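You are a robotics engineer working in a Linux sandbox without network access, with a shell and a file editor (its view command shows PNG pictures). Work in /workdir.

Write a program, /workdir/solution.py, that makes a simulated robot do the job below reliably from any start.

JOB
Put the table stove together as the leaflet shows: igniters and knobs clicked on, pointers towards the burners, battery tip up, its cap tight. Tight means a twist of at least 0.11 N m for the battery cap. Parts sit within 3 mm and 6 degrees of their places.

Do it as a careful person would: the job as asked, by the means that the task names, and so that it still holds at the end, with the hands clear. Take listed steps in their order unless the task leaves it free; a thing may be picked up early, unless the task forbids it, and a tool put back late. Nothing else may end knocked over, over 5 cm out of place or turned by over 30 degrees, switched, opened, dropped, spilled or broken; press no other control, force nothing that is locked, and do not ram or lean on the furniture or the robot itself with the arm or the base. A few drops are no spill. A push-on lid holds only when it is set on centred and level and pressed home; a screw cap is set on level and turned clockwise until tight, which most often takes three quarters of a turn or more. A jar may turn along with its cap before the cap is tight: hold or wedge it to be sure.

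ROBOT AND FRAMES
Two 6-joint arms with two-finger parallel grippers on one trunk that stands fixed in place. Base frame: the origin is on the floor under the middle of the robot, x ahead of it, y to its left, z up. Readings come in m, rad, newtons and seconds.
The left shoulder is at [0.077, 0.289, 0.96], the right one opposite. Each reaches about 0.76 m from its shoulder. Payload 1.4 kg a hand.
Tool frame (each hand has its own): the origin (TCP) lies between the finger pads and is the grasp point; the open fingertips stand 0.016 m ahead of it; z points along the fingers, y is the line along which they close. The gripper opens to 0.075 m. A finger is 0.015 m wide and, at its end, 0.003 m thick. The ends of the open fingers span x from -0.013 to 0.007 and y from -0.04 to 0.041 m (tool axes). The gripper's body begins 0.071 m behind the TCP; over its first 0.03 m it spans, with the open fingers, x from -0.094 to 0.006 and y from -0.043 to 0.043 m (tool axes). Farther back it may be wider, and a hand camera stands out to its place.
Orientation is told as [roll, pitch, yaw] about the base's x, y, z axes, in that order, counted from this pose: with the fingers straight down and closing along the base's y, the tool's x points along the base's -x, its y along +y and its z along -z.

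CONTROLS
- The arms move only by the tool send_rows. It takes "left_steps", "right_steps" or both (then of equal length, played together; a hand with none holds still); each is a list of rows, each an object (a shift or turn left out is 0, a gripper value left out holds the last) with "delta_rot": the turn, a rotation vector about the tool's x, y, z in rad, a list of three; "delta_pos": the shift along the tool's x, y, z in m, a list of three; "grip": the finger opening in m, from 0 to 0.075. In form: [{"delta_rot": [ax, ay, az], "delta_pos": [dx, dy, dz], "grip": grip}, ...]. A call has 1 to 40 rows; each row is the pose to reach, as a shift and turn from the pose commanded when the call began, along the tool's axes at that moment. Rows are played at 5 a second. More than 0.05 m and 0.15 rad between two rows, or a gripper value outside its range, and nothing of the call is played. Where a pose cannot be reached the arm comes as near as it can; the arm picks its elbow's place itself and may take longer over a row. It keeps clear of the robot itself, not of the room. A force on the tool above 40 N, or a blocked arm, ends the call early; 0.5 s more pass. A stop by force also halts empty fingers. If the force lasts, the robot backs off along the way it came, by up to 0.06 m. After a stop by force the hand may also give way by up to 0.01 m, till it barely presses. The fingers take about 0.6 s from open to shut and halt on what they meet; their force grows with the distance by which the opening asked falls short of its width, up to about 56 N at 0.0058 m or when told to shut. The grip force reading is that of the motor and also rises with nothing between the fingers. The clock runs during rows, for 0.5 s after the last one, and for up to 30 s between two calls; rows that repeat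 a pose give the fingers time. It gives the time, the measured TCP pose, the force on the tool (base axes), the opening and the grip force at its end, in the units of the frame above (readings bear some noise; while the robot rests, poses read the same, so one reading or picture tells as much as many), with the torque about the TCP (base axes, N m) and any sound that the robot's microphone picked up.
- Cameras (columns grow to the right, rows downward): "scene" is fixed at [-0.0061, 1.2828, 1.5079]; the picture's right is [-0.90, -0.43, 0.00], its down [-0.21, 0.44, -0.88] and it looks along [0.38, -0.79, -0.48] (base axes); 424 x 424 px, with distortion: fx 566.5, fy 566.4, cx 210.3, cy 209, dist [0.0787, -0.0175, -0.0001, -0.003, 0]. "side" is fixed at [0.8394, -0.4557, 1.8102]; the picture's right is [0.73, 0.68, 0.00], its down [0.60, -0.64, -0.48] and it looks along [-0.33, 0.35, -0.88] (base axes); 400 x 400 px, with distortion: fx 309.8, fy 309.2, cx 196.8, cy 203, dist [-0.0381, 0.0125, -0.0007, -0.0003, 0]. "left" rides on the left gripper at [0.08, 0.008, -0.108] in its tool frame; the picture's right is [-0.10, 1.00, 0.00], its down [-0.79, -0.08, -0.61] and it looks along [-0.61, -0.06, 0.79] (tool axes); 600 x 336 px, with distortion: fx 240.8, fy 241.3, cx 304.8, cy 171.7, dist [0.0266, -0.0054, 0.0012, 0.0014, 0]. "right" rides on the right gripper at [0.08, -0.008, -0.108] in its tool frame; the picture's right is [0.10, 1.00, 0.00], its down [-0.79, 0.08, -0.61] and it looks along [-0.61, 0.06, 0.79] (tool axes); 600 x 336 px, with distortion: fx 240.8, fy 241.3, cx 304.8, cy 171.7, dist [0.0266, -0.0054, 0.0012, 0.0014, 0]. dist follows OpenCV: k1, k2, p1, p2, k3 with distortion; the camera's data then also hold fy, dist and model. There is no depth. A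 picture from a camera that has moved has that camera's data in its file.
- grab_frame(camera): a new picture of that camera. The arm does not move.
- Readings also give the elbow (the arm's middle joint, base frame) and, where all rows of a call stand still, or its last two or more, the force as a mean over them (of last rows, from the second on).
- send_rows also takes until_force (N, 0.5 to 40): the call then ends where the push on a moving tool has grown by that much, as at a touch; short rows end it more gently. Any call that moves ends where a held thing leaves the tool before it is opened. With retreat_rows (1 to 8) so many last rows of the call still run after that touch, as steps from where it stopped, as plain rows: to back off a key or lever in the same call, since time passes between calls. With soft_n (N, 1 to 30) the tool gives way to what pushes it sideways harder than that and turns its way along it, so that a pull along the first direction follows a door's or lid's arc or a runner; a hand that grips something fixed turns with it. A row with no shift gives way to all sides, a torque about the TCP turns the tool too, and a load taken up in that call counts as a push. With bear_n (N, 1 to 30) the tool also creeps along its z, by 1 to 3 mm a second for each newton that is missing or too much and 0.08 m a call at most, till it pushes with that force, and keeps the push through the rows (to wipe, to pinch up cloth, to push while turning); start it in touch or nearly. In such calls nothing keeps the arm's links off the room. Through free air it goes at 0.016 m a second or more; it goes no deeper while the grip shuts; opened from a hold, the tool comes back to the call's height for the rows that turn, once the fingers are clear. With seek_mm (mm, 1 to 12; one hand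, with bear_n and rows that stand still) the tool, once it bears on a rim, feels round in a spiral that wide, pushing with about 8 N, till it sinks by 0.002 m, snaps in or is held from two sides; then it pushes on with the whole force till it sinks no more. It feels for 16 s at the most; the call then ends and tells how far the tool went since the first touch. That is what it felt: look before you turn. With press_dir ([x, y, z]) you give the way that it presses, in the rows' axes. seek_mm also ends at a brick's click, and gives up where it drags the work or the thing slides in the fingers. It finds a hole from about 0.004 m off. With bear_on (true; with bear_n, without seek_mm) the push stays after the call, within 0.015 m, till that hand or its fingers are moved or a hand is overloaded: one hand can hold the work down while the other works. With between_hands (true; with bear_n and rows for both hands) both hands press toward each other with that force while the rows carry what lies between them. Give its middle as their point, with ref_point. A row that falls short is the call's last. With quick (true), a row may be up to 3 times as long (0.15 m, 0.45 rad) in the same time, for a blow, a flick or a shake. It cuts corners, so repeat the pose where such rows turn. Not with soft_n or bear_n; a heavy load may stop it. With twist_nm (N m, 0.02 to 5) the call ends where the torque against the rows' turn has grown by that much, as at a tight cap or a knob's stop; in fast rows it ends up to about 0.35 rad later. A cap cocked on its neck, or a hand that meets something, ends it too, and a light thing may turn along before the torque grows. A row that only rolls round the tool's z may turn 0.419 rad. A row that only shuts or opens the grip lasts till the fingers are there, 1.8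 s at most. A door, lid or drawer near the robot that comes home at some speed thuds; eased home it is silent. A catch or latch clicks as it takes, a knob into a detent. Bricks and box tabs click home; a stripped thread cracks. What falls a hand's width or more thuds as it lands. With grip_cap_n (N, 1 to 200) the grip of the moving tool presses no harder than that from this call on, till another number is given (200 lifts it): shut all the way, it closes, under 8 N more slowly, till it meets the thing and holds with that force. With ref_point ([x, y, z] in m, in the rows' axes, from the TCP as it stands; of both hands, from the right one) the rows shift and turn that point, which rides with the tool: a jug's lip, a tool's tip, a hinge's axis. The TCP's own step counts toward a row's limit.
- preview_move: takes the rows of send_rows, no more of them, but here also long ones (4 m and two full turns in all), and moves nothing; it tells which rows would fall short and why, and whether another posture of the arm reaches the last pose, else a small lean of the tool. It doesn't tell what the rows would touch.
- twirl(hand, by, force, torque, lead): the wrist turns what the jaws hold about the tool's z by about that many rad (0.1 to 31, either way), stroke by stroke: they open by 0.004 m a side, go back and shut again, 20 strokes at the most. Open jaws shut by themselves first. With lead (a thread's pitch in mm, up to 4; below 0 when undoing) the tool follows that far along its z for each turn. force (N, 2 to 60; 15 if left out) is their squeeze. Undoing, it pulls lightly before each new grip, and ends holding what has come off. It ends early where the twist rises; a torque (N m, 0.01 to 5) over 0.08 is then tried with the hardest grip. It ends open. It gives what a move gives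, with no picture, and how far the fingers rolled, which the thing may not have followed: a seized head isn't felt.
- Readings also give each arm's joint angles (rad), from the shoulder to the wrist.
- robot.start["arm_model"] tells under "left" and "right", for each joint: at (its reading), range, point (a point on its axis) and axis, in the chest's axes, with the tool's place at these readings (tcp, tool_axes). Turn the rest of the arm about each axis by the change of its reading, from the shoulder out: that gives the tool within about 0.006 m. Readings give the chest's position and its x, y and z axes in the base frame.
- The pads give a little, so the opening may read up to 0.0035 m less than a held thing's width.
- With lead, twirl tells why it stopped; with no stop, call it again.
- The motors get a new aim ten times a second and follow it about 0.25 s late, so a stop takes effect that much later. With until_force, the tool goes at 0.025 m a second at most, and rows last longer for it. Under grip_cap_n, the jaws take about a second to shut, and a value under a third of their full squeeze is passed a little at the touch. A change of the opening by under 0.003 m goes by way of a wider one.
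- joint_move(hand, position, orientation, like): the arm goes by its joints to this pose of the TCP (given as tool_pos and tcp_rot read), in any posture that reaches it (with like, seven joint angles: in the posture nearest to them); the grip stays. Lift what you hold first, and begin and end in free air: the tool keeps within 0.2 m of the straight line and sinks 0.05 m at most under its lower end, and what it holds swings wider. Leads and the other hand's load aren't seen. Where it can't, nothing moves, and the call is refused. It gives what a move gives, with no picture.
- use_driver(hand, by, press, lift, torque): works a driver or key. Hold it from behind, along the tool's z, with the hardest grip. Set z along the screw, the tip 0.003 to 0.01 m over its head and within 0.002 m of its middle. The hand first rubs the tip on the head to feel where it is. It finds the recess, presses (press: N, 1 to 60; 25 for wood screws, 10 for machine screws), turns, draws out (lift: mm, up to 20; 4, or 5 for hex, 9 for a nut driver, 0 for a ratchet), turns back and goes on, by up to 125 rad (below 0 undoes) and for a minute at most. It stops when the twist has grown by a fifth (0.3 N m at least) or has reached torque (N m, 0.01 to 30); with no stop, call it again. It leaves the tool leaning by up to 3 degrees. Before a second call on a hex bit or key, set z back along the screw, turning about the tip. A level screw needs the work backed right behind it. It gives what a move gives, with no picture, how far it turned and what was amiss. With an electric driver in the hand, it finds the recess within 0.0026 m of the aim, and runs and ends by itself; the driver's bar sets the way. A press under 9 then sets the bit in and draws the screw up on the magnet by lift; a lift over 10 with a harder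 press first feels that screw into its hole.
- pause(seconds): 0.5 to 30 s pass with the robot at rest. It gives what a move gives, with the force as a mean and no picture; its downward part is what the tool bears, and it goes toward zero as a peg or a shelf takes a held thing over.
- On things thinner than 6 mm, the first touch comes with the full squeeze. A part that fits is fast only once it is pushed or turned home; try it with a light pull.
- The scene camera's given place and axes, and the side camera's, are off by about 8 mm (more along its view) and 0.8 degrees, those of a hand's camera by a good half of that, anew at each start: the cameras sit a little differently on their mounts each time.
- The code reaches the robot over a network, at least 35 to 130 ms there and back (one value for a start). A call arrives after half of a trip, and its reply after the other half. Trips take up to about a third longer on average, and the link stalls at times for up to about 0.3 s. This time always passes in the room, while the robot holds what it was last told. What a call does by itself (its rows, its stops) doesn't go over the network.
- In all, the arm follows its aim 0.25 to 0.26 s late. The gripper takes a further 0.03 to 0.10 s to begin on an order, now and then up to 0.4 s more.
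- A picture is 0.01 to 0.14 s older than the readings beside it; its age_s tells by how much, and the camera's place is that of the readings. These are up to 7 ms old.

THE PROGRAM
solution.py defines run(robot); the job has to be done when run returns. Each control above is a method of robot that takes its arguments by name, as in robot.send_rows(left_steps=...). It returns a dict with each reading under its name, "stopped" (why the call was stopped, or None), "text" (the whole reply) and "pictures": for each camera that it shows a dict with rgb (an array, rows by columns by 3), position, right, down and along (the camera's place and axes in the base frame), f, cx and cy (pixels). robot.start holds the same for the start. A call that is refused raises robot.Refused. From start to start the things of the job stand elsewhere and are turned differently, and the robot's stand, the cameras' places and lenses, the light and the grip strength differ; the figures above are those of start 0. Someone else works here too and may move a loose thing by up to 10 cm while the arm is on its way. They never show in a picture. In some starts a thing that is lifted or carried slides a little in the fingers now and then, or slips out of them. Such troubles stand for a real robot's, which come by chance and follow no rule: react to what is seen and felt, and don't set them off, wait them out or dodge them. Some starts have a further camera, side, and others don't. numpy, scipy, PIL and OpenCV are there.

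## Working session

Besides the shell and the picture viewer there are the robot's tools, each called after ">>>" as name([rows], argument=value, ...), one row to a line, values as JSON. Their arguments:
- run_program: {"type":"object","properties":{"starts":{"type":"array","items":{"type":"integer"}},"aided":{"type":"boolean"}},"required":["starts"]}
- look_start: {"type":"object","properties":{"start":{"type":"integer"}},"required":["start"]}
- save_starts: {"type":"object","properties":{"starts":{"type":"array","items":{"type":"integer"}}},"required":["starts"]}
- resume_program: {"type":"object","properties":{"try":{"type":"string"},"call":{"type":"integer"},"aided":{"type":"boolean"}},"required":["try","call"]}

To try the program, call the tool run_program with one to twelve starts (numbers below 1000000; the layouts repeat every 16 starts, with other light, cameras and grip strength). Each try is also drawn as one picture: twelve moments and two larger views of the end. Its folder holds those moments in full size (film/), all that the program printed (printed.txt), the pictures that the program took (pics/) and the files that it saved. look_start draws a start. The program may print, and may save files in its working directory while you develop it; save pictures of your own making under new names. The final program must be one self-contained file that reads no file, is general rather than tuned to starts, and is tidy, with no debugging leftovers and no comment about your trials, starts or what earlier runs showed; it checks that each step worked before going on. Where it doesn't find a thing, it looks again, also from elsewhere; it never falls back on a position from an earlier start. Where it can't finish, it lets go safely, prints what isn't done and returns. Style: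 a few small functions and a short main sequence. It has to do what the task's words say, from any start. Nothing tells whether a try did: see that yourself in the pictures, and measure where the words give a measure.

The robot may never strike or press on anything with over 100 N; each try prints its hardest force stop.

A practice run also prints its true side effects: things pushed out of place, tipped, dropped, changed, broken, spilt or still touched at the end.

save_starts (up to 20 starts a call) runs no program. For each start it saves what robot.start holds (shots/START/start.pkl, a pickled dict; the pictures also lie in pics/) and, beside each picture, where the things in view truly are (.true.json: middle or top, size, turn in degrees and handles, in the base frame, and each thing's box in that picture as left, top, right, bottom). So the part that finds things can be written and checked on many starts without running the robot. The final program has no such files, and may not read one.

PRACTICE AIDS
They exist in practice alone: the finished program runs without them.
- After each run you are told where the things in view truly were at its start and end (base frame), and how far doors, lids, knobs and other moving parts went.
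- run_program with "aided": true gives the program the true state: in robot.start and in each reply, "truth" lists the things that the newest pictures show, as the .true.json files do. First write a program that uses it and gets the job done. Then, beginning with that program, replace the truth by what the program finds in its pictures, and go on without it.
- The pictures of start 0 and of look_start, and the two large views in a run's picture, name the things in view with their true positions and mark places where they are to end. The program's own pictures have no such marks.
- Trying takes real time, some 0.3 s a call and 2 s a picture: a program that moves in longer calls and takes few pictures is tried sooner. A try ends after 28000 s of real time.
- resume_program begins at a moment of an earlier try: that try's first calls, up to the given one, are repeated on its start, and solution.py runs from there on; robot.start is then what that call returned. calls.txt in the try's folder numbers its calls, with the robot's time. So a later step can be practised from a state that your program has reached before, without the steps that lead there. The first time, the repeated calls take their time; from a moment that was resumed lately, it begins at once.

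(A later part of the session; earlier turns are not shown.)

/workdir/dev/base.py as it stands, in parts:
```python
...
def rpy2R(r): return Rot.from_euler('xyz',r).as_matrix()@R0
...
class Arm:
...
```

```bash
cd /workdir && ls -R runs/002_start10 | head -80; head -60 runs/002_start10/printed.txt; cat runs/002_start10/calls.txt | cut -c1-200
```

```text
runs/002_start10:
calls.txt
film
film.png
pics
printed.txt
solution.py

runs/002_start10/film:
00_0s.png
01_0s.png
02_6s.png
03_6s.png
04_6s.png
05_6s.png
06_12s.png
07_12s.png
08_12s.png
09_12s.png
10_12s.png
11_12s.png

runs/002_start10/pics:
000_left.json
000_left.png
000_right.json
000_right.png
000_scene.json
000_scene.png
000_side.json
000_side.png
003_right.json
003_right.png
006_right.json
006_right.png
008_right.json
008_right.png
010_right.json
010_right.png
012_right.json
012_right.png
015_right.json
015_right.png
/workdir/runs/002_start10 ['.link', 'solution.py', 'printed.txt', 'pics'] 2 3.13.15 (main, Aug  5 2026, 12:25:43) [GCC 15.3.0]
['Refused', 'start']
2.3573336601257324 dict_keys(['stopped', 'text', 'time', 'left_tool_pos', 'left_tcp_rot', 'left_ft_force', 'left_moment', 'left_finger_gap', 'left_grasp_force', 'left_joint angles', 'left_elbow', 'right_tool_pos', 'right_tcp_rot', 'right_ft_force', 'right_moment', 'right_finger_gap', 'right_grasp_force', 'right_joint angles', 'right_elbow', "left joints allow a turn about the tool's z of", 'chest position', 'chest axes', 'pictures']) dict_keys([])
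time: 2.2
left_tool_pos: [0.3029, 0.299, 0.9969]
left_tcp_rot: [0.016, 0.007, 0.035]
left_ft_force: [2.8, -0.4, 1.2]
left_moment: [0.04, 0.06, 0.09]
left_finger_gap: 0.0748
left_grasp_force: 0.0
left_joint angles: [0.007, 0.065, 0.0, 1.695, 1.393, 1.587, 0.042]
left_elbow: [0.0994, 0.3007, 1.2224]
right_tool_pos: [0.2743, -0.284, 0.9908]
right_tcp_rot: [0.016, -0.005, 0.003]
right_ft_force: [0.3, -0.2, 0.0]
right_moment: [0.0, 0.01, 0.03]
right_finger_gap: 0.0748
right_grasp_force: 0.0
right_joint angles: [0.052, -0.056, 0.0, 1.836, 1.356, 1.555, 0.049]
right_elbow: [0.0678, -0.3009, 1.2228]
left joints allow a turn about the tool's z of: [2.094, -2.094]
chest position: [-0.0, 0.0001, 0.9601]
chest axes: [[1.0, 0.0, 0.0], [0.0, 1.0, 0.0], [0.0, 0.0, 1.0]]
2.271181106567383
time: 4.8
left_tool_pos: [0.3028, 0.3008, 0.9969]
left_tcp_rot: [0.012, 0.009, 0.009]
left_ft_force: [3.2, -0.2, 0.4]
left_moment: [0.05, 0.03, 0.08]
left_finger_gap: 0.0748
left_grasp_force: 0.0
left_joint angles: [0.003, 0.065, 0.0, 1.695, 1.393, 1.583, 0.012]
left_elbow: [0.0994, 0.3007, 1.2224]
right_tool_pos: [0.4892, -0.0077, 0.9282]
right_tcp_rot: [-0.005, -0.71, 0.028]
right_ft_force: [-4.7, -5.7, -2.0]
right_moment: [-0.07, 0.14, 0.11]
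right_finger_gap: 0.0748
right_grasp_force: 0.0
right_joint angles: [0.688, 0.592, 0.0, 1.358, 0.599, 1.986, 0.532]
right_elbow: [0.191, -0.1911, 1.1803]
right joints allow a turn about the tool's z of: [1.396, -2.618]
chest position: [-0.0, 0.0, 0.9601]
chest axes: [[1.0, 0.0, 0.0], [0.0, 1.0, 0.0], [0.0, 0.0, 1.0]]
1.0600626468658447 dict_keys(['stopped', 'text', 'taken', 'pictures'])
taken
1.0366857051849365
time: 6.2
left_tool_pos: [0.3027, 0.3007, 0.9969]
left_tcp_rot: [0.012, 0.009, 0.009]
left_ft_force: [2.5, -0.7, 0.7]
left_moment: [0.08, 0.01, 0.05]
left_finger_gap: 0.0748
left_grasp_force: 0.1
left_joint angles: [0.003, 0.063, 0.0, 1.695, 1.393, 1.583, 0.012]
left_elbow: [0.0994, 0.3007, 1.2224]
right_tool_pos: [0.5584, 0.0086, 1.019]
right_tcp_rot: [0.082, -0.82, -0.072]
right_ft_force: [-5.9, -4.3, -2.8]
right_moment: [0.07, -0.09, -0.08]
1 2.2 s send_rows
2 4.8 s send_rows
3 5.0 s grab_frame
4 6.2 s send_rows
5 6.4 s grab_frame
6 7.8 s send_rows
7 7.9 s grab_frame
8 9.2 s send_rows
9 9.3 s grab_frame
10 10.8 s send_rows
11 10.9 s grab_frame
12 12.1 s send_rows
13 12.3 s grab_frame
```

View /workdir/runs/002_start10/film.png

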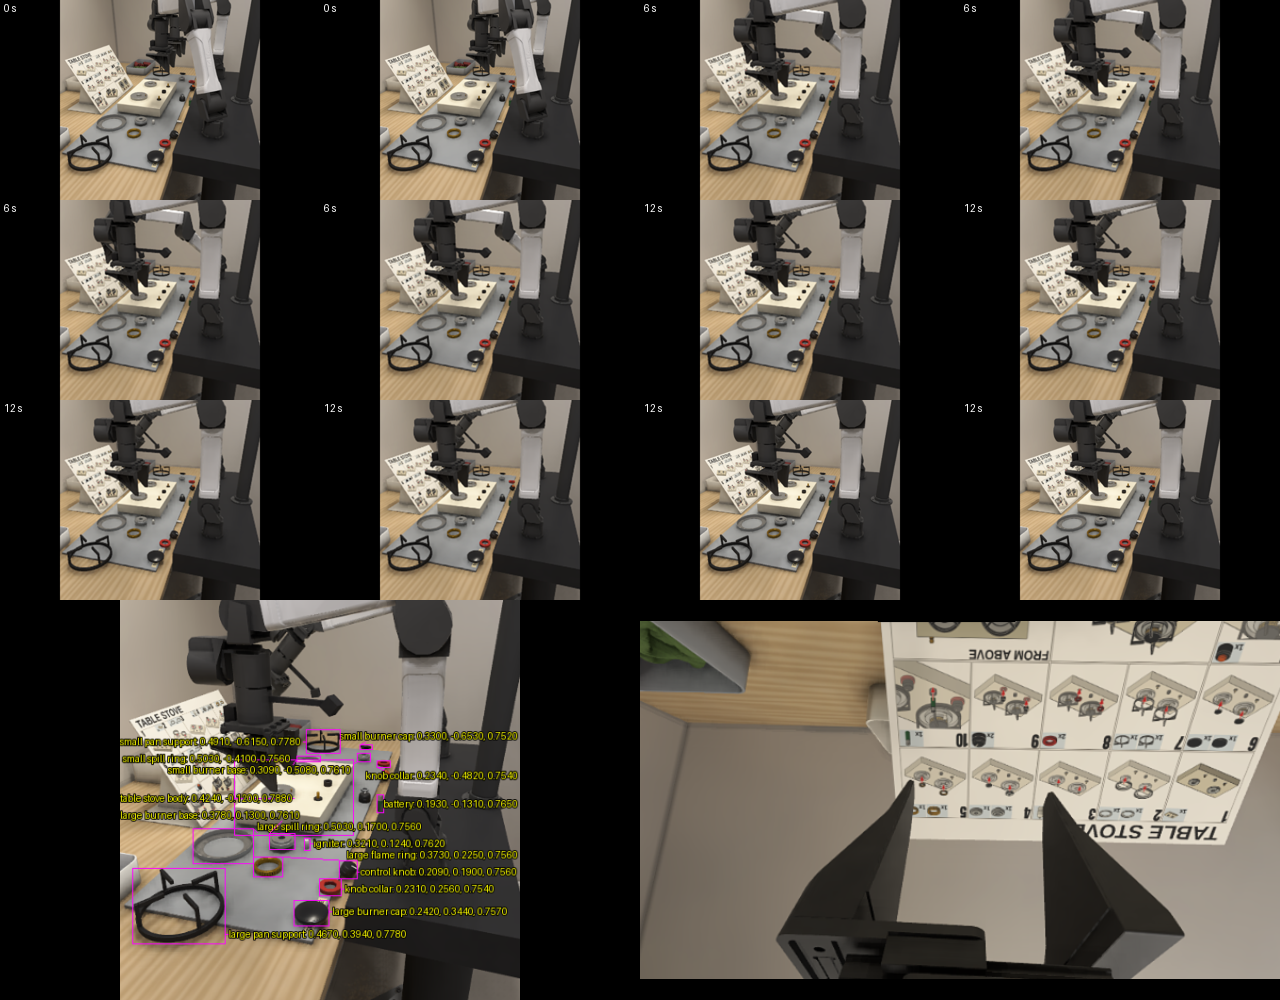

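```bash
cd /workdir && python3 -c "
import cv2,numpy as np
ims=[cv2.imread(f'runs/002_start10/pics/{n}_right.png')[::-1,::-1] for n in ['003','008','012']]
ims=[cv2.resize(i[40:336,100:550],None,fx=3,fy=3,interpolation=cv2.INTER_CUBIC) for i in ims]
cv2.imwrite('v/a.png',np.vstack(ims[:2]))"
```

```text
(no output)
```

View /workdir/v/a.png

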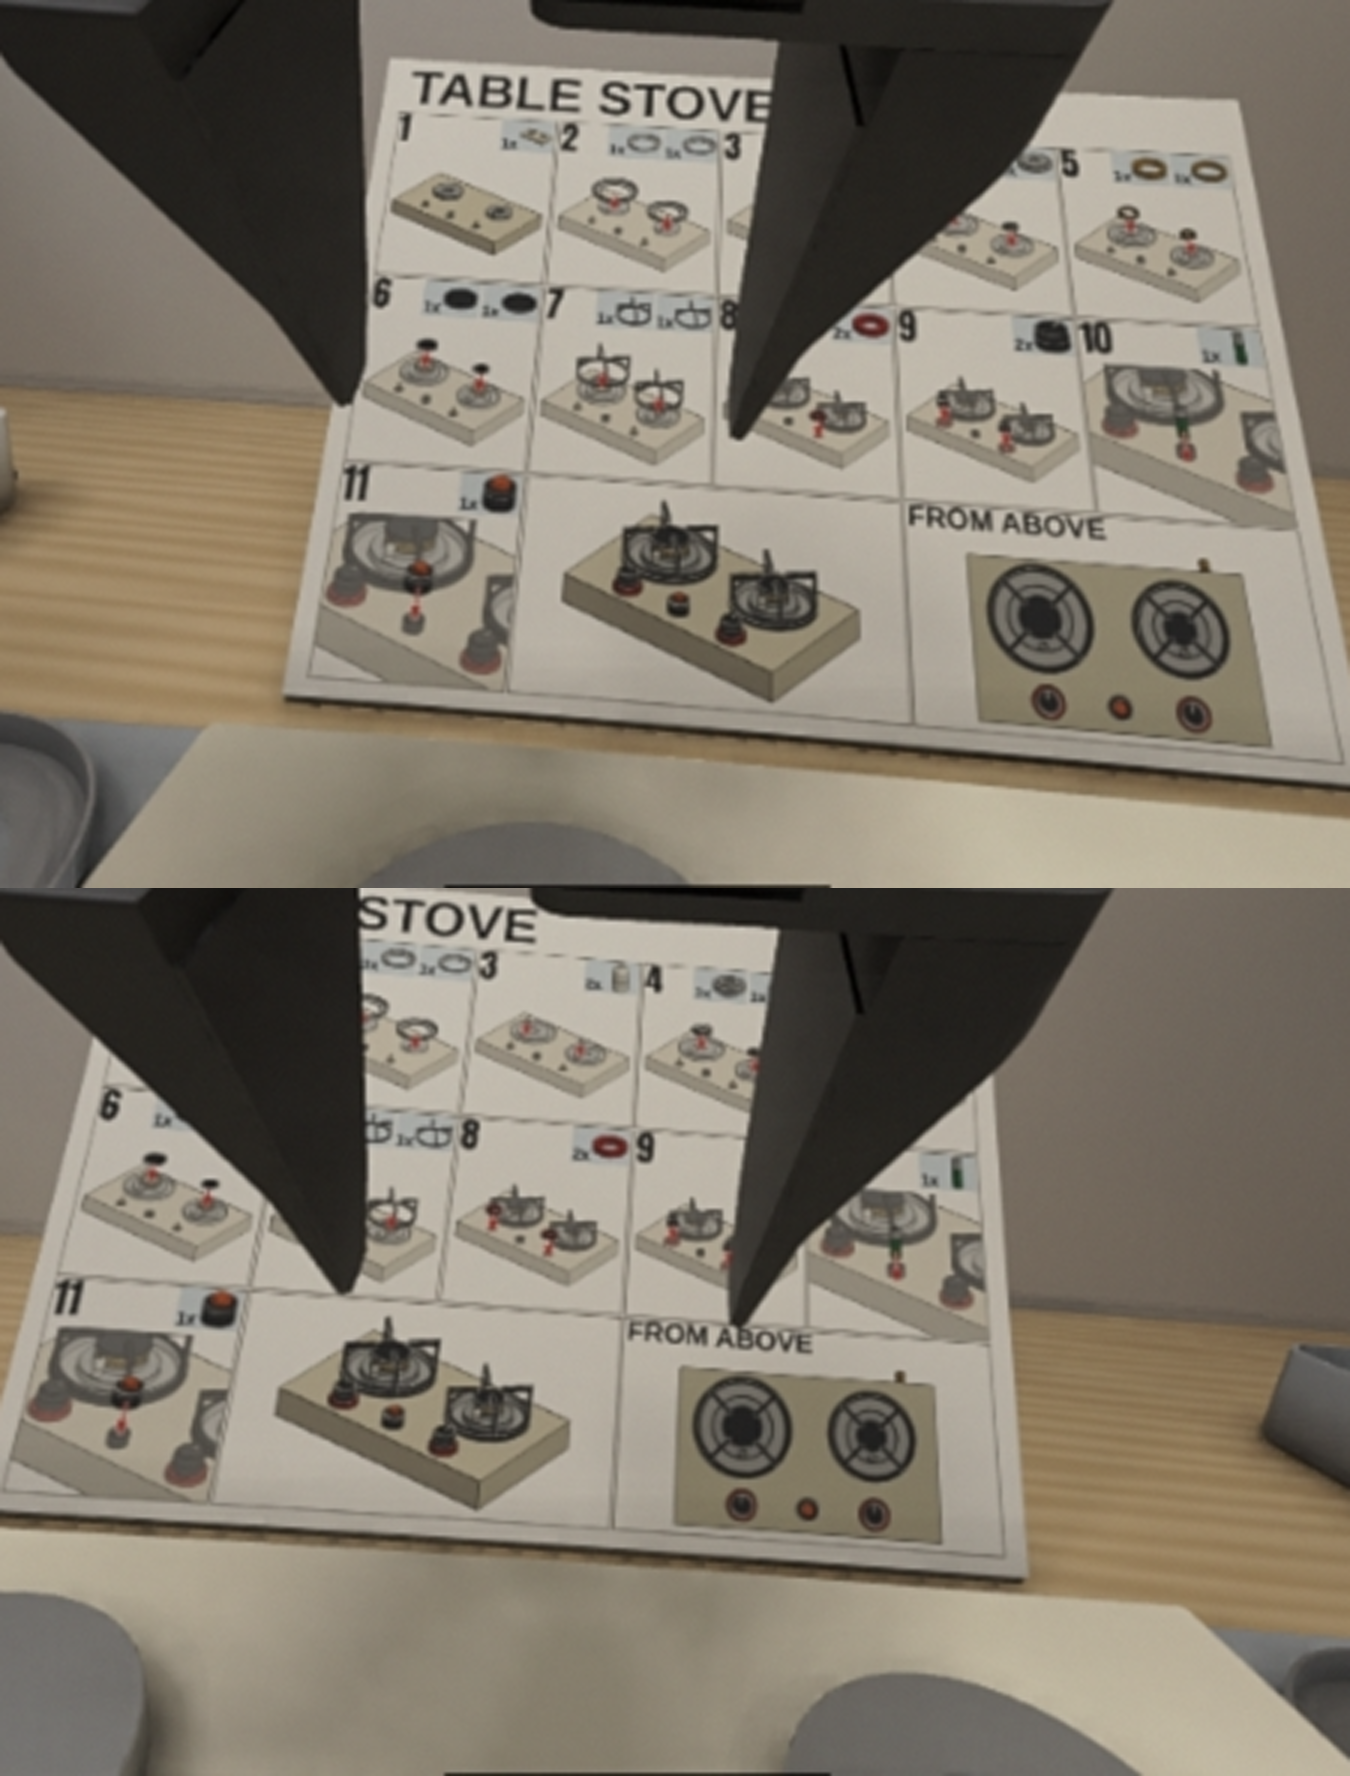

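```bash
cd /workdir
cat > dev/kin.py <<'EOF'
import numpy as np
from scipy.spatial.transform import Rotation as Rot
class Kin:
    def __init__(s,start,side):
        m=start['arm_model'][side]; use=[0,1,3,4,5,6]; s.use=use
        s.q0=np.array(m['at'])[use]; s.lim=np.array(m['range'])[use]
        s.pt=np.array(m['point'])[use]+start['chest position']; s.ax=np.array(m['axis'])[use]
        s.ax/=np.linalg.norm(s.ax,axis=1)[:,None]
        s.T0=np.eye(4); s.T0[:3,:3]=Rot.from_matrix(np.array(m['tool_axes']).T).as_matrix(); s.T0[:3,3]=np.array(m['tcp'])+start['chest position']
    def fk(s,q,jac=False):
        T=np.eye(4); A=[];P=[]
        for a,p,d in zip(s.ax,s.pt,q-s.q0):
            A.append(T[:3,:3]@a); P.append(T[:3,:3]@p+T[:3,3])
            M=np.eye(4); M[:3,:3]=Rot.from_rotvec(a*d).as_matrix(); M[:3,3]=p-M[:3,:3]@p
            T=T@M
        T=T@s.T0
        if not jac: return T
        A=np.array(A);P=np.array(P)
        return T,np.vstack([np.cross(A,T[:3,3]-P).T,A.T])
    def ik(s,T,q,it=40):
        q=q.copy()
        for i in range(it):
            F,J=s.fk(q,True)
            e=np.r_[T[:3,3]-F[:3,3],Rot.from_matrix(T[:3,:3]@F[:3,:3].T).as_rotvec()]
            if np.abs(e).max()<1e-5: return q,True
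            dq=np.linalg.solve(J.T@J+1e-5*np.eye(6),J.T@e)
            q=np.clip(q+dq*min(1,0.4/np.abs(dq).max()),s.lim[:,0],s.lim[:,1])
        return q,False
EOF
cat > dev/reach.py <<'EOF'
import sys; sys.path.insert(0,'dev')
from kin import *; from base import *
import json
st=pickle.load(open('shots/0/start.pkl','rb'))
k=Kin(st,'left')
print(k.fk(k.q0)); print(k.fk(np.array([0,0,1.57,1.57,1.57,0])))
for z in (0.75,0.83,0.88):
  for pitch in (20,10,0,-10,-20,-30,-40,-50):
    ok=[]
    for r in np.arange(0.1,0.8,0.01):
        T=np.eye(4); T[:3,:3]=rpy2R([0,np.radians(pitch),0]); T[:3,3]=[0.06+r,0.3,z]
        q,o=k.ik(T,np.array([0,0.5,1.2,1.2,1.57,0]))
        if o: ok.append((r,q))
    print(z,pitch,round(ok[0][0],2),round(ok[-1][0],2),ok[0][1].round(2),ok[-1][1].round(2))
for s in range(16):
    t=json.load(open(f'shots/{s}/pics/000_scene.true.json'))['things']
    c=np.array(t[0]['centre'][:2]); a=np.radians(t[0]['yaw']+90); M=np.array([[np.cos(a),-np.sin(a)],[np.sin(a),np.cos(a)]])
    d=lambda p:'%.2f/%.2f'%(np.linalg.norm(p-[0.06,0.3]),np.linalg.norm(p-[0.06,-0.3]))
    print(s,[ (n,d(c+M@np.array(o))) for n,o in [('L',(0.025,0.09)),('S',(0.025,-0.09)),('kL',(-0.085,0.09)),('bat',(-0.085,0)),('kS',(-0.085,-0.09))]], 'far parts',[(x['name'],d(np.array(x['centre'][:2]))) for x in t[1:] if min(np.linalg.norm(np.array(x['centre'][:2])-[0.06,y]) for y in (.3,-.3))>0.62])
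EOF
python3 dev/reach.py
```

```text
[[-0.99986475  0.015696    0.00491135  0.3139    ]
 [ 0.0157031   0.9998757   0.00141141  0.1134    ]
 [-0.00488859  0.00148834 -0.99998694  0.9917    ]
 [ 0.          0.          0.          1.        ]]
[[-9.99998576e-01  8.17915922e-06  1.68732595e-03  2.81241124e-01]
 [ 6.78032038e-06  9.99999656e-01 -8.29031100e-04  2.99954788e-01]
 [-1.68733215e-03 -8.29018479e-04 -9.99998233e-01  1.04376611e+00]
 [ 0.00000000e+00  0.00000000e+00  0.00000000e+00  1.00000000e+00]]
0.75 20 0.1 0.4 [0.   0.45 2.57 0.46 1.57 0.  ] [0.   1.35 0.68 1.45 1.57 0.  ]
0.75 10 0.1 0.45 [0.   0.28 2.73 0.31 1.57 0.  ] [0.   1.48 0.34 1.49 1.57 0.  ]
0.75 0 0.1 0.49 [0.   0.1  2.88 0.16 1.57 0.  ] [0.   1.45 0.38 1.32 1.57 0.  ]
0.75 -10 0.1 0.53 [ 0.   -0.1   3.04  0.02  1.57  0.  ] [0.   1.39 0.47 1.11 1.57 0.  ]
0.75 -20 0.14 0.57 [ 0.   -0.07  3.05 -0.19  1.57  0.  ] [0.   1.36 0.55 0.89 1.57 0.  ]
0.75 -30 0.19 0.61 [ 0.    0.08  3.03 -0.49  1.57  0.  ] [0.   1.36 0.59 0.67 1.57 0.  ]
0.75 -40 0.23 0.65 [ 0.    0.27  3.04 -0.87  1.57  0.  ] [0.   1.41 0.57 0.47 1.57 0.  ]
0.75 -50 0.26 0.69 [ 0.    0.55  3.05 -1.33  1.57  0.  ] [0.   1.54 0.39 0.34 1.57 0.  ]
0.83 20 0.1 0.38 [0.   0.11 2.51 0.88 1.57 0.  ] [0.   1.09 0.88 1.52 1.57 0.  ]
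0.83 10 0.1 0.43 [ 0.   -0.1   2.62  0.8   1.57  0.  ] [0.   1.17 0.66 1.49 1.57 0.  ]
0.83 0 0.1 0.48 [ 0.   -0.33  2.73  0.75  1.57  0.  ] [0.   1.33 0.29 1.52 1.57 0.  ]
0.83 -10 0.1 0.52 [ 0.   -0.6   2.83  0.73  1.57  0.  ] [0.   1.27 0.4  1.3  1.57 0.  ]
0.83 -20 0.1 0.56 [ 0.   -0.9   2.92  0.77  1.57  0.  ] [0.   1.22 0.51 1.06 1.57 0.  ]
0.83 -30 0.1 0.6 [ 0.   -1.28  2.99  0.91  1.57  0.  ] [0.   1.2  0.6  0.82 1.57 0.  ]
0.83 -40 0.12 0.65 [ 0.   -1.52  3.05  0.91  1.57  0.  ] [0.   1.38 0.3  0.76 1.57 0.  ]
0.83 -50 0.24 0.68 [ 0.   -0.44  3.05 -0.34  1.57  0.  ] [0.   1.28 0.6  0.39 1.57 0.  ]
0.88 20 0.1 0.35 [ 0.   -0.04  2.41  1.12  1.57  0.  ] [0.   0.88 1.07 1.53 1.57 0.  ]
0.88 10 0.1 0.4 [ 0.   -0.24  2.49  1.07  1.57  0.  ] [0.   0.94 0.9  1.48 1.57 0.  ]
0.88 0 0.1 0.46 [ 0.   -0.46  2.58  1.02  1.57  0.  ] [0.   1.1  0.55 1.49 1.57 0.  ]
0.88 -10 0.1 0.5 [ 0.   -0.69  2.66  1.    1.57  0.  ] [0.   1.08 0.58 1.31 1.57 0.  ]
0.88 -20 0.1 0.55 [ 0.   -0.94  2.73  1.    1.57  0.  ] [0.   1.19 0.37 1.23 1.57 0.  ]
0.88 -30 0.1 0.59 [ 0.   -1.21  2.79  1.04  1.57  0.  ] [0.   1.13 0.53 0.96 1.57 0.  ]
0.88 -40 0.1 0.63 [ 0.   -1.52  2.84  1.12  1.57  0.  ] [0.   1.12 0.62 0.7  1.57 0.  ]
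0.88 -50 0.15 0.68 [ 0.   -1.48  2.95  0.8   1.57  0.  ] [0.   1.32 0.32 0.63 1.57 0.  ]
0 [('L', '0.57/0.68'), ('S', '0.65/0.59'), ('kL', '0.47/0.60'), ('bat', '0.51/0.54'), ('kS', '0.56/0.49')] far parts [('large spill ring', '0.64/0.90')]
1 [('L', '0.60/0.75'), ('S', '0.67/0.66'), ('kL', '0.50/0.67'), ('bat', '0.53/0.61'), ('kS', '0.57/0.56')] far parts [('large spill ring', '0.65/0.93'), ('large pan support', '0.67/1.08'), ('small spill ring', '0.88/0.70'), ('small pan support', '0.97/0.65')]
2 [('L', '0.50/0.57'), ('S', '0.60/0.48'), ('kL', '0.40/0.50'), ('bat', '0.46/0.43'), ('kS', '0.53/0.38')] far parts []
3 [('L', '0.48/0.60'), ('S', '0.57/0.50'), ('kL', '0.38/0.53'), ('bat', '0.43/0.46'), ('kS', '0.49/0.40')] far parts []
4 [('L', '0.56/0.58'), ('S', '0.67/0.51'), ('kL', '0.47/0.50'), ('bat', '0.53/0.44'), ('kS', '0.60/0.40')] far parts [('small spill ring', '0.94/0.65'), ('battery', '0.84/0.65')]
5 [('L', '0.59/0.65'), ('S', '0.68/0.57'), ('kL', '0.49/0.57'), ('bat', '0.54/0.51'), ('kS', '0.59/0.47')] far parts []
6 [('L', '0.47/0.61'), ('S', '0.57/0.50'), ('kL', '0.38/0.53'), ('bat', '0.43/0.47'), ('kS', '0.49/0.41')] far parts []
7 [('L', '0.56/0.58'), ('S', '0.67/0.51'), ('kL', '0.47/0.50'), ('bat', '0.53/0.44'), ('kS', '0.60/0.40')] far parts []
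8 [('L', '0.52/0.64'), ('S', '0.61/0.54'), ('kL', '0.42/0.57'), ('bat', '0.47/0.50'), ('kS', '0.52/0.45')] far parts [('large spill ring', '0.62/0.90')]
9 [('L', '0.57/0.68'), ('S', '0.65/0.59'), ('kL', '0.47/0.60'), ('bat', '0.51/0.54'), ('kS', '0.56/0.49')] far parts [('igniter', '0.72/0.78')]
10 [('L', '0.51/0.47'), ('S', '0.64/0.40'), ('kL', '0.43/0.39'), ('bat', '0.50/0.33'), ('kS', '0.58/0.29')] far parts []
11 [('L', '0.71/0.55'), ('S', '0.61/0.63'), ('kL', '0.80/0.66'), ('bat', '0.75/0.69'), ('kS', '0.72/0.72')] far parts [('large spill ring', '0.65/0.83'), ('large pan support', '0.65/0.95'), ('small spill ring', '0.94/0.63'), ('small pan support', '1.09/0.71')]
12 [('L', '0.57/0.54'), ('S', '0.67/0.45'), ('kL', '0.48/0.46'), ('bat', '0.53/0.40'), ('kS', '0.60/0.35')] far parts []
13 [('L', '0.46/0.64'), ('S', '0.54/0.53'), ('kL', '0.35/0.57'), ('bat', '0.40/0.50'), ('kS', '0.45/0.44')] far parts []
14 [('L', '0.59/0.65'), ('S', '0.68/0.57'), ('kL', '0.49/0.57'), ('bat', '0.54/0.51'), ('kS', '0.59/0.47')] far parts [('small spill ring', '0.95/0.69'), ('small pan support', '1.04/0.63')]
15 [('L', '0.52/0.54'), ('S', '0.64/0.46'), ('kL', '0.43/0.46'), ('bat', '0.50/0.40'), ('kS', '0.57/0.36')] far parts []
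```

```bash
cd /workdir && cat > dev/logw.py <<'EOF'
class Logged:
    """development only: records every call"""
    def __init__(s,robot):
        s._r=robot; s.start=robot.start; s.Refused=robot.Refused; s.log=[('start',{},s._pack(robot.start),time.time())]
    def _pack(s,r):
        r=dict(r); r['pictures']={c:{**p,'rgb':cv2.imencode('.png',p['rgb'])[1]} for c,p in r.get('pictures',{}).items()}
        return r
    def __getattr__(s,n):
        f=getattr(s._r,n)
        def g(**kw):
            r=f(**kw); s.log.append((n,kw,s._pack(r),time.time())); return r
        return g
    def note(s,*a): s.log.append(('note',a,{},time.time()))
    def save(s): pickle.dump(s.log,open('log.pkl','wb'))
EOF
cat > dev/ld.py <<'EOF'
import pickle,cv2,glob,numpy as np
def load(run):
    d=glob.glob(f'/workdir/runs/{run}*')[0]
    log=pickle.load(open(d+'/log.pkl','rb'))
    for n,kw,r,t in log:
        for c,p in r.get('pictures',{}).items(): p['rgb']=cv2.imdecode(p['rgb'],1)
    return log
def sheet(ims,cols,path,scale=1,labels=None):
    ims=[cv2.resize(np.ascontiguousarray(i[...,::-1]),None,fx=scale,fy=scale,interpolation=cv2.INTER_CUBIC) for i in ims]
    h=max(i.shape[0] for i in ims); w=max(i.shape[1] for i in ims)
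    S=np.zeros((h*((len(ims)+cols-1)//cols),w*cols,3),np.uint8)
    for k,i in enumerate(ims):
        cv2.putText(i,str(labels[k] if labels else k),(4,16),0,0.55,(0,255,255),1)
        S[k//cols*h:k//cols*h+i.shape[0],k%cols*w:k%cols*w+i.shape[1]]=i
    cv2.imwrite(path,S)
EOF
cat dev/base.py dev/kin.py dev/logw.py > solution.py; cat >> solution.py <<'EOF'
def run(robot):
    robot=Logged(robot); print('t0',time.time())
    A={s:Arm(robot,s) for s in ('left','right')}; K={s:Kin(robot.start,s) for s in A}
    rng=np.random.default_rng(int(abs(robot.start['left_tool_pos'][0])*1e4))
    q={}
    for s,y in (('left',0.3),('right',-0.3)):
        T=np.eye(4); T[:3,:3]=rpy2R([0,-0.3,0]); T[:3,3]=[0.42,y,0.93]
        q[s],ok=K[s].ik(T,K[s].q0); print(ok,q[s])
    def go(qs,hold=0):
        rows={}
        T={s:K[s].fk(qs[s]) for s in A}
        n=max(len(A[s].rows(T[s][:3,3],T[s][:3,:3])) for s in A)
        for s in A:
            rows[s+'_steps']=A[s].rows(T[s][:3,3],T[s][:3,:3],n); rows[s+'_steps']+=rows[s+'_steps'][-1:]*hold
            A[s].p=T[s][:3,3]; A[s].R=T[s][:3,:3]
        robot.note('cmd',{s:qs[s].copy() for s in A})
        return robot.send_rows(**rows)
    go(q); go(q)
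    for amp in [0.1]*4+[0.03]*5+[0.01]*6:
        qs={s:q[s]+rng.uniform(-amp,amp,6) for s in A}
        go(qs)
        if amp>0.05: robot.pause(seconds=1.0)
    qs={s:q[s].copy() for s in A}
    for d in [0.01]*8+[-0.01]*12:
        qs={s:qs[s]+d*np.array([1,1,-1,1,1,1]) for s in A}; go(qs)
    robot.save(); print('t1',time.time())
EOF
```

```text
(no output)
```

>>> run_program(starts=[0,2,15])

```text
start 0: the program ran to its end; ended at 37 s after 41 calls; force stops 0; side effects: none; picture: runs/003_start0/film.png
truly, at the start (base frame, m): table stove body middle [0.574, 0.03, 0.788], turned -90.0 degrees; large spill ring middle [0.699, 0.329, 0.756], turned -10.0 degrees; large burner base middle [0.528, 0.28, 0.761], turned -90.0 degrees; large flame ring middle [0.479, 0.417, 0.756], turned 6.0 degrees; large burner cap middle [0.443, 0.56, 0.754], turned -104.0 degrees; large pan support middle [0.619, 0.548, 0.778], turned -85.0 degrees; knob collar middle [0.402, 0.45, 0.754], turned 43.0 degrees; small spill ring middle [0.653, -0.26, 0.756], turned -90.0 degrees; small burner base middle [0.382, -0.301, 0.761], turned 6.0 degrees; small flame ring middle [0.355, -0.173, 0.751], turned -103.0 degrees; small burner cap middle [0.387, -0.394, 0.757], turned 25.0 degrees; small pan support middle [0.629, -0.445, 0.778], turned 81.0 degrees; knob collar middle [0.492, -0.448, 0.754], turned 52.0 degrees; battery middle [0.341, 0.007, 0.747], turned -91.0 degrees; igniter middle [0.415, -0.136, 0.762], turned -139.0 degrees; control knob middle [0.36, 0.31, 0.757], turned 80.0 degrees
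truly, at the end (base frame, m): table stove body middle [0.574, 0.03, 0.788], turned -90.0 degrees; large spill ring middle [0.699, 0.329, 0.756], turned -10.0 degrees; large burner base middle [0.528, 0.28, 0.761], turned -90.0 degrees; large flame ring middle [0.479, 0.417, 0.756], turned 6.0 degrees; large burner cap middle [0.443, 0.56, 0.754], turned -104.0 degrees; large pan support middle [0.619, 0.548, 0.778], turned -85.0 degrees; knob collar middle [0.402, 0.45, 0.754], turned 43.0 degrees; small spill ring middle [0.653, -0.26, 0.756], turned -90.0 degrees; small burner base middle [0.382, -0.301, 0.761], turned 6.0 degrees; small flame ring middle [0.355, -0.173, 0.751], turned -103.0 degrees; small burner cap middle [0.387, -0.394, 0.757], turned 25.0 degrees; small pan support middle [0.629, -0.445, 0.778], turned 81.0 degrees; knob collar middle [0.492, -0.448, 0.754], turned 52.0 degrees; battery middle [0.341, 0.007, 0.747], turned -91.0 degrees; igniter middle [0.415, -0.136, 0.762], turned -139.0 degrees; control knob middle [0.36, 0.31, 0.757], turned 80.0 degrees
t0 1797926131.4661272
True [2.47989002e-04 2.39840227e-01 1.74565380e+00 8.56192942e-01
 1.57091861e+00 2.40958138e-04]
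True [-3.05980707e-04  2.40021523e-01  1.74518393e+00  8.56297761e-01
  1.57076785e+00 -2.38212628e-04]
t1 1797926167.6050587

start 2: the program ran to its end; ended at 42 s after 41 calls; force stops 0; side effects: none; picture: runs/003_start2/film.png
truly, at the start (base frame, m): table stove body middle [0.474, -0.02, 0.788], turned -90.0 degrees; large spill ring middle [0.553, 0.27, 0.756], turned -90.0 degrees; large burner base middle [0.428, 0.23, 0.761], turned -90.0 degrees; large flame ring middle [0.402, 0.329, 0.756], turned -177.0 degrees; large burner cap middle [0.406, 0.435, 0.757], turned -5.0 degrees; large pan support middle [0.538, 0.425, 0.778], turned -90.0 degrees; knob collar middle [0.288, 0.326, 0.754], turned 33.0 degrees; small spill ring middle [0.537, -0.314, 0.756], turned 167.0 degrees; small burner base middle [0.259, -0.23, 0.751], turned 159.0 degrees; small flame ring middle [0.318, -0.441, 0.756], turned -79.0 degrees; small burner cap middle [0.388, -0.534, 0.757], turned 63.0 degrees; small pan support middle [0.538, -0.465, 0.778], turned -90.0 degrees; knob collar middle [0.342, -0.308, 0.754], turned 65.0 degrees; battery middle [0.306, 0.019, 0.775], turned -151.0 degrees; igniter middle [0.246, 0.056, 0.746], turned 91.0 degrees; control knob middle [0.29, 0.456, 0.761], turned 63.0 degrees
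truly, at the end (base frame, m): table stove body middle [0.474, -0.02, 0.788], turned -90.0 degrees; large spill ring middle [0.553, 0.27, 0.756], turned -90.0 degrees; large burner base middle [0.428, 0.23, 0.761], turned -90.0 degrees; large flame ring middle [0.402, 0.329, 0.756], turned -177.0 degrees; large burner cap middle [0.406, 0.435, 0.757], turned -5.0 degrees; large pan support middle [0.538, 0.425, 0.778], turned -90.0 degrees; knob collar middle [0.288, 0.326, 0.754], turned 33.0 degrees; small spill ring middle [0.537, -0.314, 0.756], turned 167.0 degrees; small burner base middle [0.259, -0.23, 0.751], turned 159.0 degrees; small flame ring middle [0.318, -0.441, 0.756], turned -79.0 degrees; small burner cap middle [0.388, -0.534, 0.757], turned 63.0 degrees; small pan support middle [0.538, -0.465, 0.778], turned -90.0 degrees; knob collar middle [0.342, -0.308, 0.754], turned 65.0 degrees; battery middle [0.306, 0.019, 0.775], turned -151.0 degrees; igniter middle [0.246, 0.056, 0.746], turned 91.0 degrees; control knob middle [0.29, 0.456, 0.761], turned 63.0 degrees
t0 1797926129.4567418
True [-1.75166281e-04  2.39123158e-01  1.74722426e+00  8.55207673e-01
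  1.57067537e+00 -1.16802334e-04]
True [2.92468884e-04 2.39424749e-01 1.74675745e+00 8.55467381e-01
 1.57084298e+00 3.60073691e-04]
t1 1797926168.1006644

start 15: the program ran to its end; ended at 40 s after 41 calls; force stops 0; side effects: none; picture: runs/003_start15/film.png
truly, at the start (base frame, m): table stove body middle [0.474, -0.07, 0.788], turned -90.0 degrees; large spill ring middle [0.553, 0.22, 0.756], turned -90.0 degrees; large burner base middle [0.428, 0.18, 0.761], turned -90.0 degrees; large flame ring middle [0.39, 0.26, 0.756], turned -63.0 degrees; large burner cap middle [0.319, 0.362, 0.757], turned 129.0 degrees; large pan support middle [0.536, 0.413, 0.778], turned 157.0 degrees; knob collar middle [0.289, 0.145, 0.754], turned 38.0 degrees; small spill ring middle [0.53, -0.333, 0.756], turned 92.0 degrees; small burner base middle [0.421, -0.512, 0.761], turned 111.0 degrees; small flame ring middle [0.403, -0.437, 0.756], turned 136.0 degrees; small burner cap middle [0.311, -0.548, 0.757], turned -154.0 degrees; small pan support middle [0.538, -0.515, 0.778], turned -90.0 degrees; knob collar middle [0.4, -0.325, 0.754], turned 76.0 degrees; battery middle [0.318, -0.276, 0.775], turned 60.0 degrees; igniter middle [0.328, -0.147, 0.762], turned -56.0 degrees; control knob middle [0.651, 0.273, 0.751], turned -85.0 degrees
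truly, at the end (base frame, m): table stove body middle [0.474, -0.07, 0.788], turned -90.0 degrees; large spill ring middle [0.553, 0.22, 0.756], turned -90.0 degrees; large burner base middle [0.428, 0.18, 0.761], turned -90.0 degrees; large flame ring middle [0.39, 0.26, 0.756], turned -63.0 degrees; large burner cap middle [0.319, 0.362, 0.757], turned 129.0 degrees; large pan support middle [0.536, 0.413, 0.778], turned 157.0 degrees; knob collar middle [0.289, 0.145, 0.754], turned 38.0 degrees; small spill ring middle [0.53, -0.333, 0.756], turned 92.0 degrees; small burner base middle [0.421, -0.512, 0.761], turned 111.0 degrees; small flame ring middle [0.403, -0.437, 0.756], turned 136.0 degrees; small burner cap middle [0.311, -0.548, 0.757], turned -154.0 degrees; small pan support middle [0.538, -0.515, 0.778], turned -90.0 degrees; knob collar middle [0.4, -0.325, 0.754], turned 76.0 degrees; battery middle [0.318, -0.276, 0.775], turned 60.0 degrees; igniter middle [0.328, -0.147, 0.762], turned -56.0 degrees; control knob middle [0.651, 0.273, 0.751], turned -85.0 degrees
t0 1797926129.24722
True [-7.08450753e-04  2.39601035e-01  1.74664667e+00  8.55450927e-01
  1.57054766e+00 -6.43907240e-04]
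True [5.59588251e-04 2.39554152e-01 1.74639781e+00 8.55525780e-01
 1.57093838e+00 5.41296235e-04]
t1 1797926166.1606717
```

```bash
cd /workdir; ls runs; cat > dev/a1.py <<'EOF'
import sys; sys.path.insert(0,'dev')
from ld import *; from kin import *; from base import *
np.set_printoptions(linewidth=200,suppress=True)
log=load(sys.argv[1]); st=log[0][2]; s=sys.argv[2]; k=Kin(st,s)
prev=None
for n,kw,r,t in log[1:]:
    if n=='note': c=kw[1][s]; continue
    q=np.array(r[s+'_joint angles'])[k.use]
    T=k.fk(q); 
    print(n[:4],r['time'],'dcmd',((c-(prev if prev is not None else c))*1e3).round().astype(int),'q-c',((q-c)*1e3).round().astype(int),'p-pc',((np.array(r[s+'_tool_pos'])-k.fk(c)[:3,3])*1e3).round(1),'fkerr',((T[:3,3]-r[s+'_tool_pos'])*1e3).round(1),r[s+'_ft_force'])
    prev=c
EOF
python3 dev/a1.py 003 left
```

```text
002_start10
003_start0
003_start15
003_start2
send 2.2 dcmd [0 0 0 0 0 0] q-c [ -1 -17   0  32  22  27] p-pc [-7.   3.3  4.3] fkerr [-0.3 -0.3  0.3] [-2.6, 0.0, 0.6]
send 3.0 dcmd [0 0 0 0 0 0] q-c [ -4 -17   0  19  14  10] p-pc [-4.4  3.7  4.2] fkerr [ 0.2 -0.2  0.8] [-2.3, -0.6, 0.8]
send 3.8 dcmd [-12 -82  78 -39 -49  99] q-c [  0  22 -11  28  18 -35] p-pc [-4.   4.4 -5.3] fkerr [-0.3 -0.2  0. ] [5.6, -0.7, 1.1]
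paus 5.4 dcmd [0 0 0 0 0 0] q-c [  0  15 -11  14  10 -21] p-pc [-0.9  2.8 -2.7] fkerr [ 0.2 -0.5  0.3] [5.0, -0.6, 1.3]
send 6.4 dcmd [ -39   45 -145  125  -41  -66] q-c [  0 -25  23 -33  16  10] p-pc [2.4 2.7 2.8] fkerr [-0.2 -0.4  0.1] [-6.0, -0.7, -2.1]
paus 8.0 dcmd [0 0 0 0 0 0] q-c [  0 -20  21 -14  11   5] p-pc [-2.   2.   0.8] fkerr [ 0.2 -0.5  0.3] [-5.7, -1.2, -3.1]
send 9.2 dcmd [ 148  -49    9 -136  189  -95] q-c [-10  21  10  27 -31  18] p-pc [ -8.4  -1.3 -13.5] fkerr [-0.1 -0.1  0.2] [3.2, -1.2, -0.6]
paus 10.8 dcmd [0 0 0 0 0 0] q-c [-10  17  10  13 -21   7] p-pc [ -5.4   0.3 -11. ] fkerr [0.3 0.1 0.2] [3.5, -0.2, -0.3]
send 11.8 dcmd [-82  74 -18 122 -74  19] q-c [  1 -13  21 -23  18 -12] p-pc [-0.1  3.2 -0.5] fkerr [ 0.4 -0.1 -0.1] [-4.5, 0.0, -2.8]
paus 13.4 dcmd [0 0 0 0 0 0] q-c [ -1 -13  19 -11   8 -12] p-pc [-2.3  2.  -0.7] fkerr [0.2 0.2 0.2] [-5.6, -1.3, -2.6]
send 14.4 dcmd [ -4  15  76 -96  -2  50] q-c [  4 -20 -18  27   9 -23] p-pc [-1.5  1.2 10.4] fkerr [0.5 0.1 0.6] [0.3, -1.9, 2.5]
send 15.2 dcmd [-29  10  -6   2 -23 -27] q-c [  2 -15 -10  14  16   7] p-pc [-0.3  2.3  7.9] fkerr [ 0.2 -0.6 -0.2] [-1.5, -0.1, 1.8]
send 16.0 dcmd [ 14 -24  13  45  24  10] q-c [ -7   8 -16 -17  -9  -3] p-pc [8.5 1.6 2.3] fkerr [ 0.1 -0.3  0. ] [3.7, 0.1, 0.7]
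send 16.8 dcmd [ 28 -15  -1 -42 -19 -18] q-c [ -9  23 -14  20   9  11] p-pc [-1.4  4.4 -4.2] fkerr [ 0.1 -0.2 -0.2] [5.3, -0.5, 2.0]
send 17.6 dcmd [-24  24  -7  16   4   4] q-c [ 9 -1 -5  2  5  3] p-pc [ 1.3 -2.4  1.9] fkerr [-0.2 -0.1  0. ] [0.6, -0.3, 1.6]
send 18.6 dcmd [  9  12  -4  -8 -17  13] q-c [  1 -12  -1   8  18  -8] p-pc [-1.4  3.1  4.2] fkerr [ 0.2 -0.3 -0.1] [-2.4, 0.2, 1.1]
send 19.6 dcmd [-2  0 16  1 -3  9] q-c [  3 -12  -8   7  15 -11] p-pc [1.1 2.4 6.4] fkerr [-0.1 -0.6 -0.3] [0.8, 0.4, 2.5]
send 20.4 dcmd [-11  -3  -1   6   2  -7] q-c [ 7 -9 -7  1 10 -4] p-pc [ 1.8 -0.7  4.9] fkerr [ 0.2 -0.2  0. ] [-0.6, -0.8, 1.1]
send 21.1 dcmd [  4  -2 -17   4   5  -2] q-c [ 4 -7 11 -3  4 -2] p-pc [-2.1 -0.2 -0.1] fkerr [ 0.1 -0.4 -0.2] [-2.7, -1.3, 0.1]
send 21.9 dcmd [ -8  -2  16 -10  -2   1] q-c [ 7 -6 -5  7  7 -5] p-pc [ 0.2 -0.6  3.2] fkerr [-0.2 -0.5  0. ] [1.6, -0.7, 0.9]
send 22.7 dcmd [11  1 -7 16  6 16] q-c [ -1  -6   2  -9   2 -14] p-pc [2.  1.7 2. ] fkerr [-0.  -0.3 -0.1] [-1.1, 0.4, -0.2]
send 23.5 dcmd [  8   6 -11   3   9   2] q-c [ -7 -13  12 -12  -7  -7] p-pc [-0.1  2.3  1.3] fkerr [-0.  -0.4 -0.1] [-1.7, 1.1, 0.2]
send 24.6 dcmd [ 10  10 -10  10  10  10] q-c [ -7 -23  22 -22 -15 -14] p-pc [-0.3  1.2  2.1] fkerr [ 0.1 -0.3  0. ] [-3.6, 0.5, -0.4]
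send 25.4 dcmd [ 10  10 -10  10  10  10] q-c [ -8 -22  30 -19 -18 -15] p-pc [-2.9  0.9 -0.4] fkerr [-0.4 -0.1 -0.1] [-7.2, 1.7, -2.5]
send 26.4 dcmd [ 10  10 -10  10  10  10] q-c [ -8 -22  28 -17 -18 -15] p-pc [-2.9  1.1  0. ] fkerr [-0.3 -0.3  0. ] [-6.4, 1.5, -2.2]
send 27.1 dcmd [ 10  10 -10  10  10  10] q-c [ -7 -19  24 -18 -19 -14] p-pc [-1.9  0.2  0.4] fkerr [-0.1  0.  -0.3] [-6.1, 1.4, -2.7]
send 27.9 dcmd [ 10  10 -10  10  10  10] q-c [ -3 -17  18 -14 -13  -8] p-pc [-1.6 -0.3  0.5] fkerr [ 0.4 -0.2  0.5] [-6.0, 1.6, -2.7]
send 28.8 dcmd [ 10  10 -10  10  10  10] q-c [ -6 -24  26 -17 -14 -10] p-pc [-2.7  0.6  0.6] fkerr [0.2 0.  0.6] [-6.4, 1.6, -2.9]
send 29.6 dcmd [ 10  10 -10  10  10  10] q-c [ -9 -22  26 -19 -17 -11] p-pc [-1.8  1.1  0.4] fkerr [-0.2  0.2  0.2] [-6.6, 1.7, -2.8]
send 30.4 dcmd [-10 -10  10 -10 -10 -10] q-c [  1 -12  14  -7  -7  -1] p-pc [-1.9 -0.8 -0.4] fkerr [-0.  -0.3  0.6] [-4.0, 1.6, -1.4]
send 31.1 dcmd [-10 -10  10 -10 -10 -10] q-c [ 6 -2  4  3  1  9] p-pc [-2.1 -1.6 -1. ] fkerr [ 0.2 -0.5  0.4] [-1.3, -0.8, -0.2]
send 32.0 dcmd [-10 -10  10 -10 -10 -10] q-c [ 7  7 -6 11  9 12] p-pc [-1.7 -1.1 -1.7] fkerr [ 0.5 -0.2  0.6] [2.4, -1.2, 1.0]
send 32.8 dcmd [-10 -10  10 -10 -10 -10] q-c [  8  17 -16  21  14  13] p-pc [-1.3 -0.5 -2.5] fkerr [ 0.2 -0.4  0.4] [4.9, -0.7, -0.2]
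send 33.6 dcmd [-10 -10  10 -10 -10 -10] q-c [  8  27 -17  19  15  13] p-pc [-0.9 -0.5 -5.1] fkerr [ 0.3 -0.3 -0.1] [6.9, -1.3, -0.1]
send 34.5 dcmd [-10 -10  10 -10 -10 -10] q-c [  9  23 -17  19  18  14] p-pc [-0.6 -0.5 -4. ] fkerr [ 0.2 -0.1  0.2] [5.0, 0.0, 2.1]
send 35.5 dcmd [-10 -10  10 -10 -10 -10] q-c [ 10  24 -14  15  18  14] p-pc [-0.2 -0.7 -4.6] fkerr [-0.2 -0.3 -0.3] [6.6, -0.5, 1.1]
send 36.3 dcmd [-10 -10  10 -10 -10 -10] q-c [  8  24 -14  16  19  15] p-pc [-0.8 -0.5 -4.4] fkerr [ 0.2  0.3 -0.5] [6.0, -1.9, 2.1]
send 37.2 dcmd [-10 -10  10 -10 -10 -10] q-c [  8  27 -17  17  19  14] p-pc [-0.1  0.  -5.1] fkerr [-0.  -0.2 -0.1] [6.3, -0.3, 1.0]
send 38.0 dcmd [-10 -10  10 -10 -10 -10] q-c [  9  23 -15  17  20  18] p-pc [-0.6 -0.  -4.5] fkerr [ 0.1 -0.5  0.2] [5.2, -0.5, 2.0]
send 39.0 dcmd [-10 -10  10 -10 -10 -10] q-c [ 10  19 -12  16  18  12] p-pc [-1.  -1.2 -3.8] fkerr [ 0.   0.3 -0.1] [6.3, -0.7, 1.9]
send 39.8 dcmd [-10 -10  10 -10 -10 -10] q-c [  8  20 -12  16  15  15] p-pc [-1.3 -0.1 -4.4] fkerr [ 0.3 -0.8  0.2] [5.5, -0.9, 1.9]
```

```bash
cd /workdir
cat dev/base.py dev/kin.py dev/logw.py > solution.py; cat >> solution.py <<'EOF'
def run(robot):
    robot=Logged(robot)
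    A={s:Arm(robot,s) for s in ('left','right')}
    job=int(os.getcwd().split('start')[-1])//16
    base={'left':np.array([0.06,0.3,0]),'right':np.array([0.06,-0.3,0])}
    def frame(s,p,pitch):
        d=np.array(p)-base[s]; yaw=np.arctan2(d[1],d[0]); return rpy2R([0,-np.radians(pitch),yaw]),np.array([np.cos(yaw),np.sin(yaw),0])
    def look(s,name,p,pitch,back,up):
        R,u=frame(s,p,pitch); cam=np.array(p)-back*u+[0,0,up]
        t=cam-R@[0.08,0.008 if s=='left' else -0.008,-0.108]
        a=A[s]; a.go([a.p[0],a.p[1],max(a.p[2],0.875)]); a.go([t[0],t[1],max(t[2],0.875)],R); a.go(t,R,hold=2); robot.note(name); robot.grab_frame(camera=s)
    A['left'].go([0.25,0.45,0.95]); A['right'].go([0.25,-0.45,0.95])
    if job==0:
        for n,p in [('Lbase',[0.428,0.18,0.75]),('Lflame',[0.39,0.26,0.75]),('Lcap',[0.319,0.362,0.75]),('collar',[0.289,0.145,0.75]),('Lspill',[0.553,0.22,0.75])]:
            look('left',n,p,5 if p[0]<0.5 else 20,0.08,0.165); look('left',n,p,35,0.09,0.1)
        look('left','Lpan',[0.536,0.413,0.75],15,0.1,0.21);look('left','Lpan',[0.536,0.413,0.75],35,0.17,0.14)
    if job==1:
        for n,p in [('Sbase',[0.421,-0.512,0.75]),('Sflame',[0.403,-0.437,0.75]),('Scap',[0.311,-0.548,0.75]),('ign',[0.328,-0.147,0.75]),('bcap',[0.28,-0.25,0.75])]:
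            look('right',n,p,5,0.08,0.2); look('right',n,p,35,0.09,0.125)
        look('right','bat',[0.318,-0.276,0.77],35,0.07,0.11);look('right','Span',[0.538,-0.515,0.75],15,0.1,0.21)
    if job==2:
        for n,p in [('kS',[0.39,-0.16,0.8]),('tube',[0.39,-0.07,0.8]),('pinS',[0.47,-0.16,0.8]),('seatS',[0.5,-0.16,0.8])]:
            look('right',n,p,5,0.05,0.165); look('right',n,p,35,0.07,0.1)
        look('right','all',[0.47,-0.07,0.8],-10,0.1,0.3)
        look('right','leaf',[0.70,-0.2,0.8],35,0.2,0.13)
        A['right'].go([0.3,-0.45,0.95])
        for n,p in [('pinL',[0.46,0.02,0.8]),('seatL',[0.5,0.02,0.8])]:
            look('left',n,p,10,0.08,0.165); look('left',n,p,35,0.07,0.1)
    robot.save()
EOF
```

```text
(no output)
```

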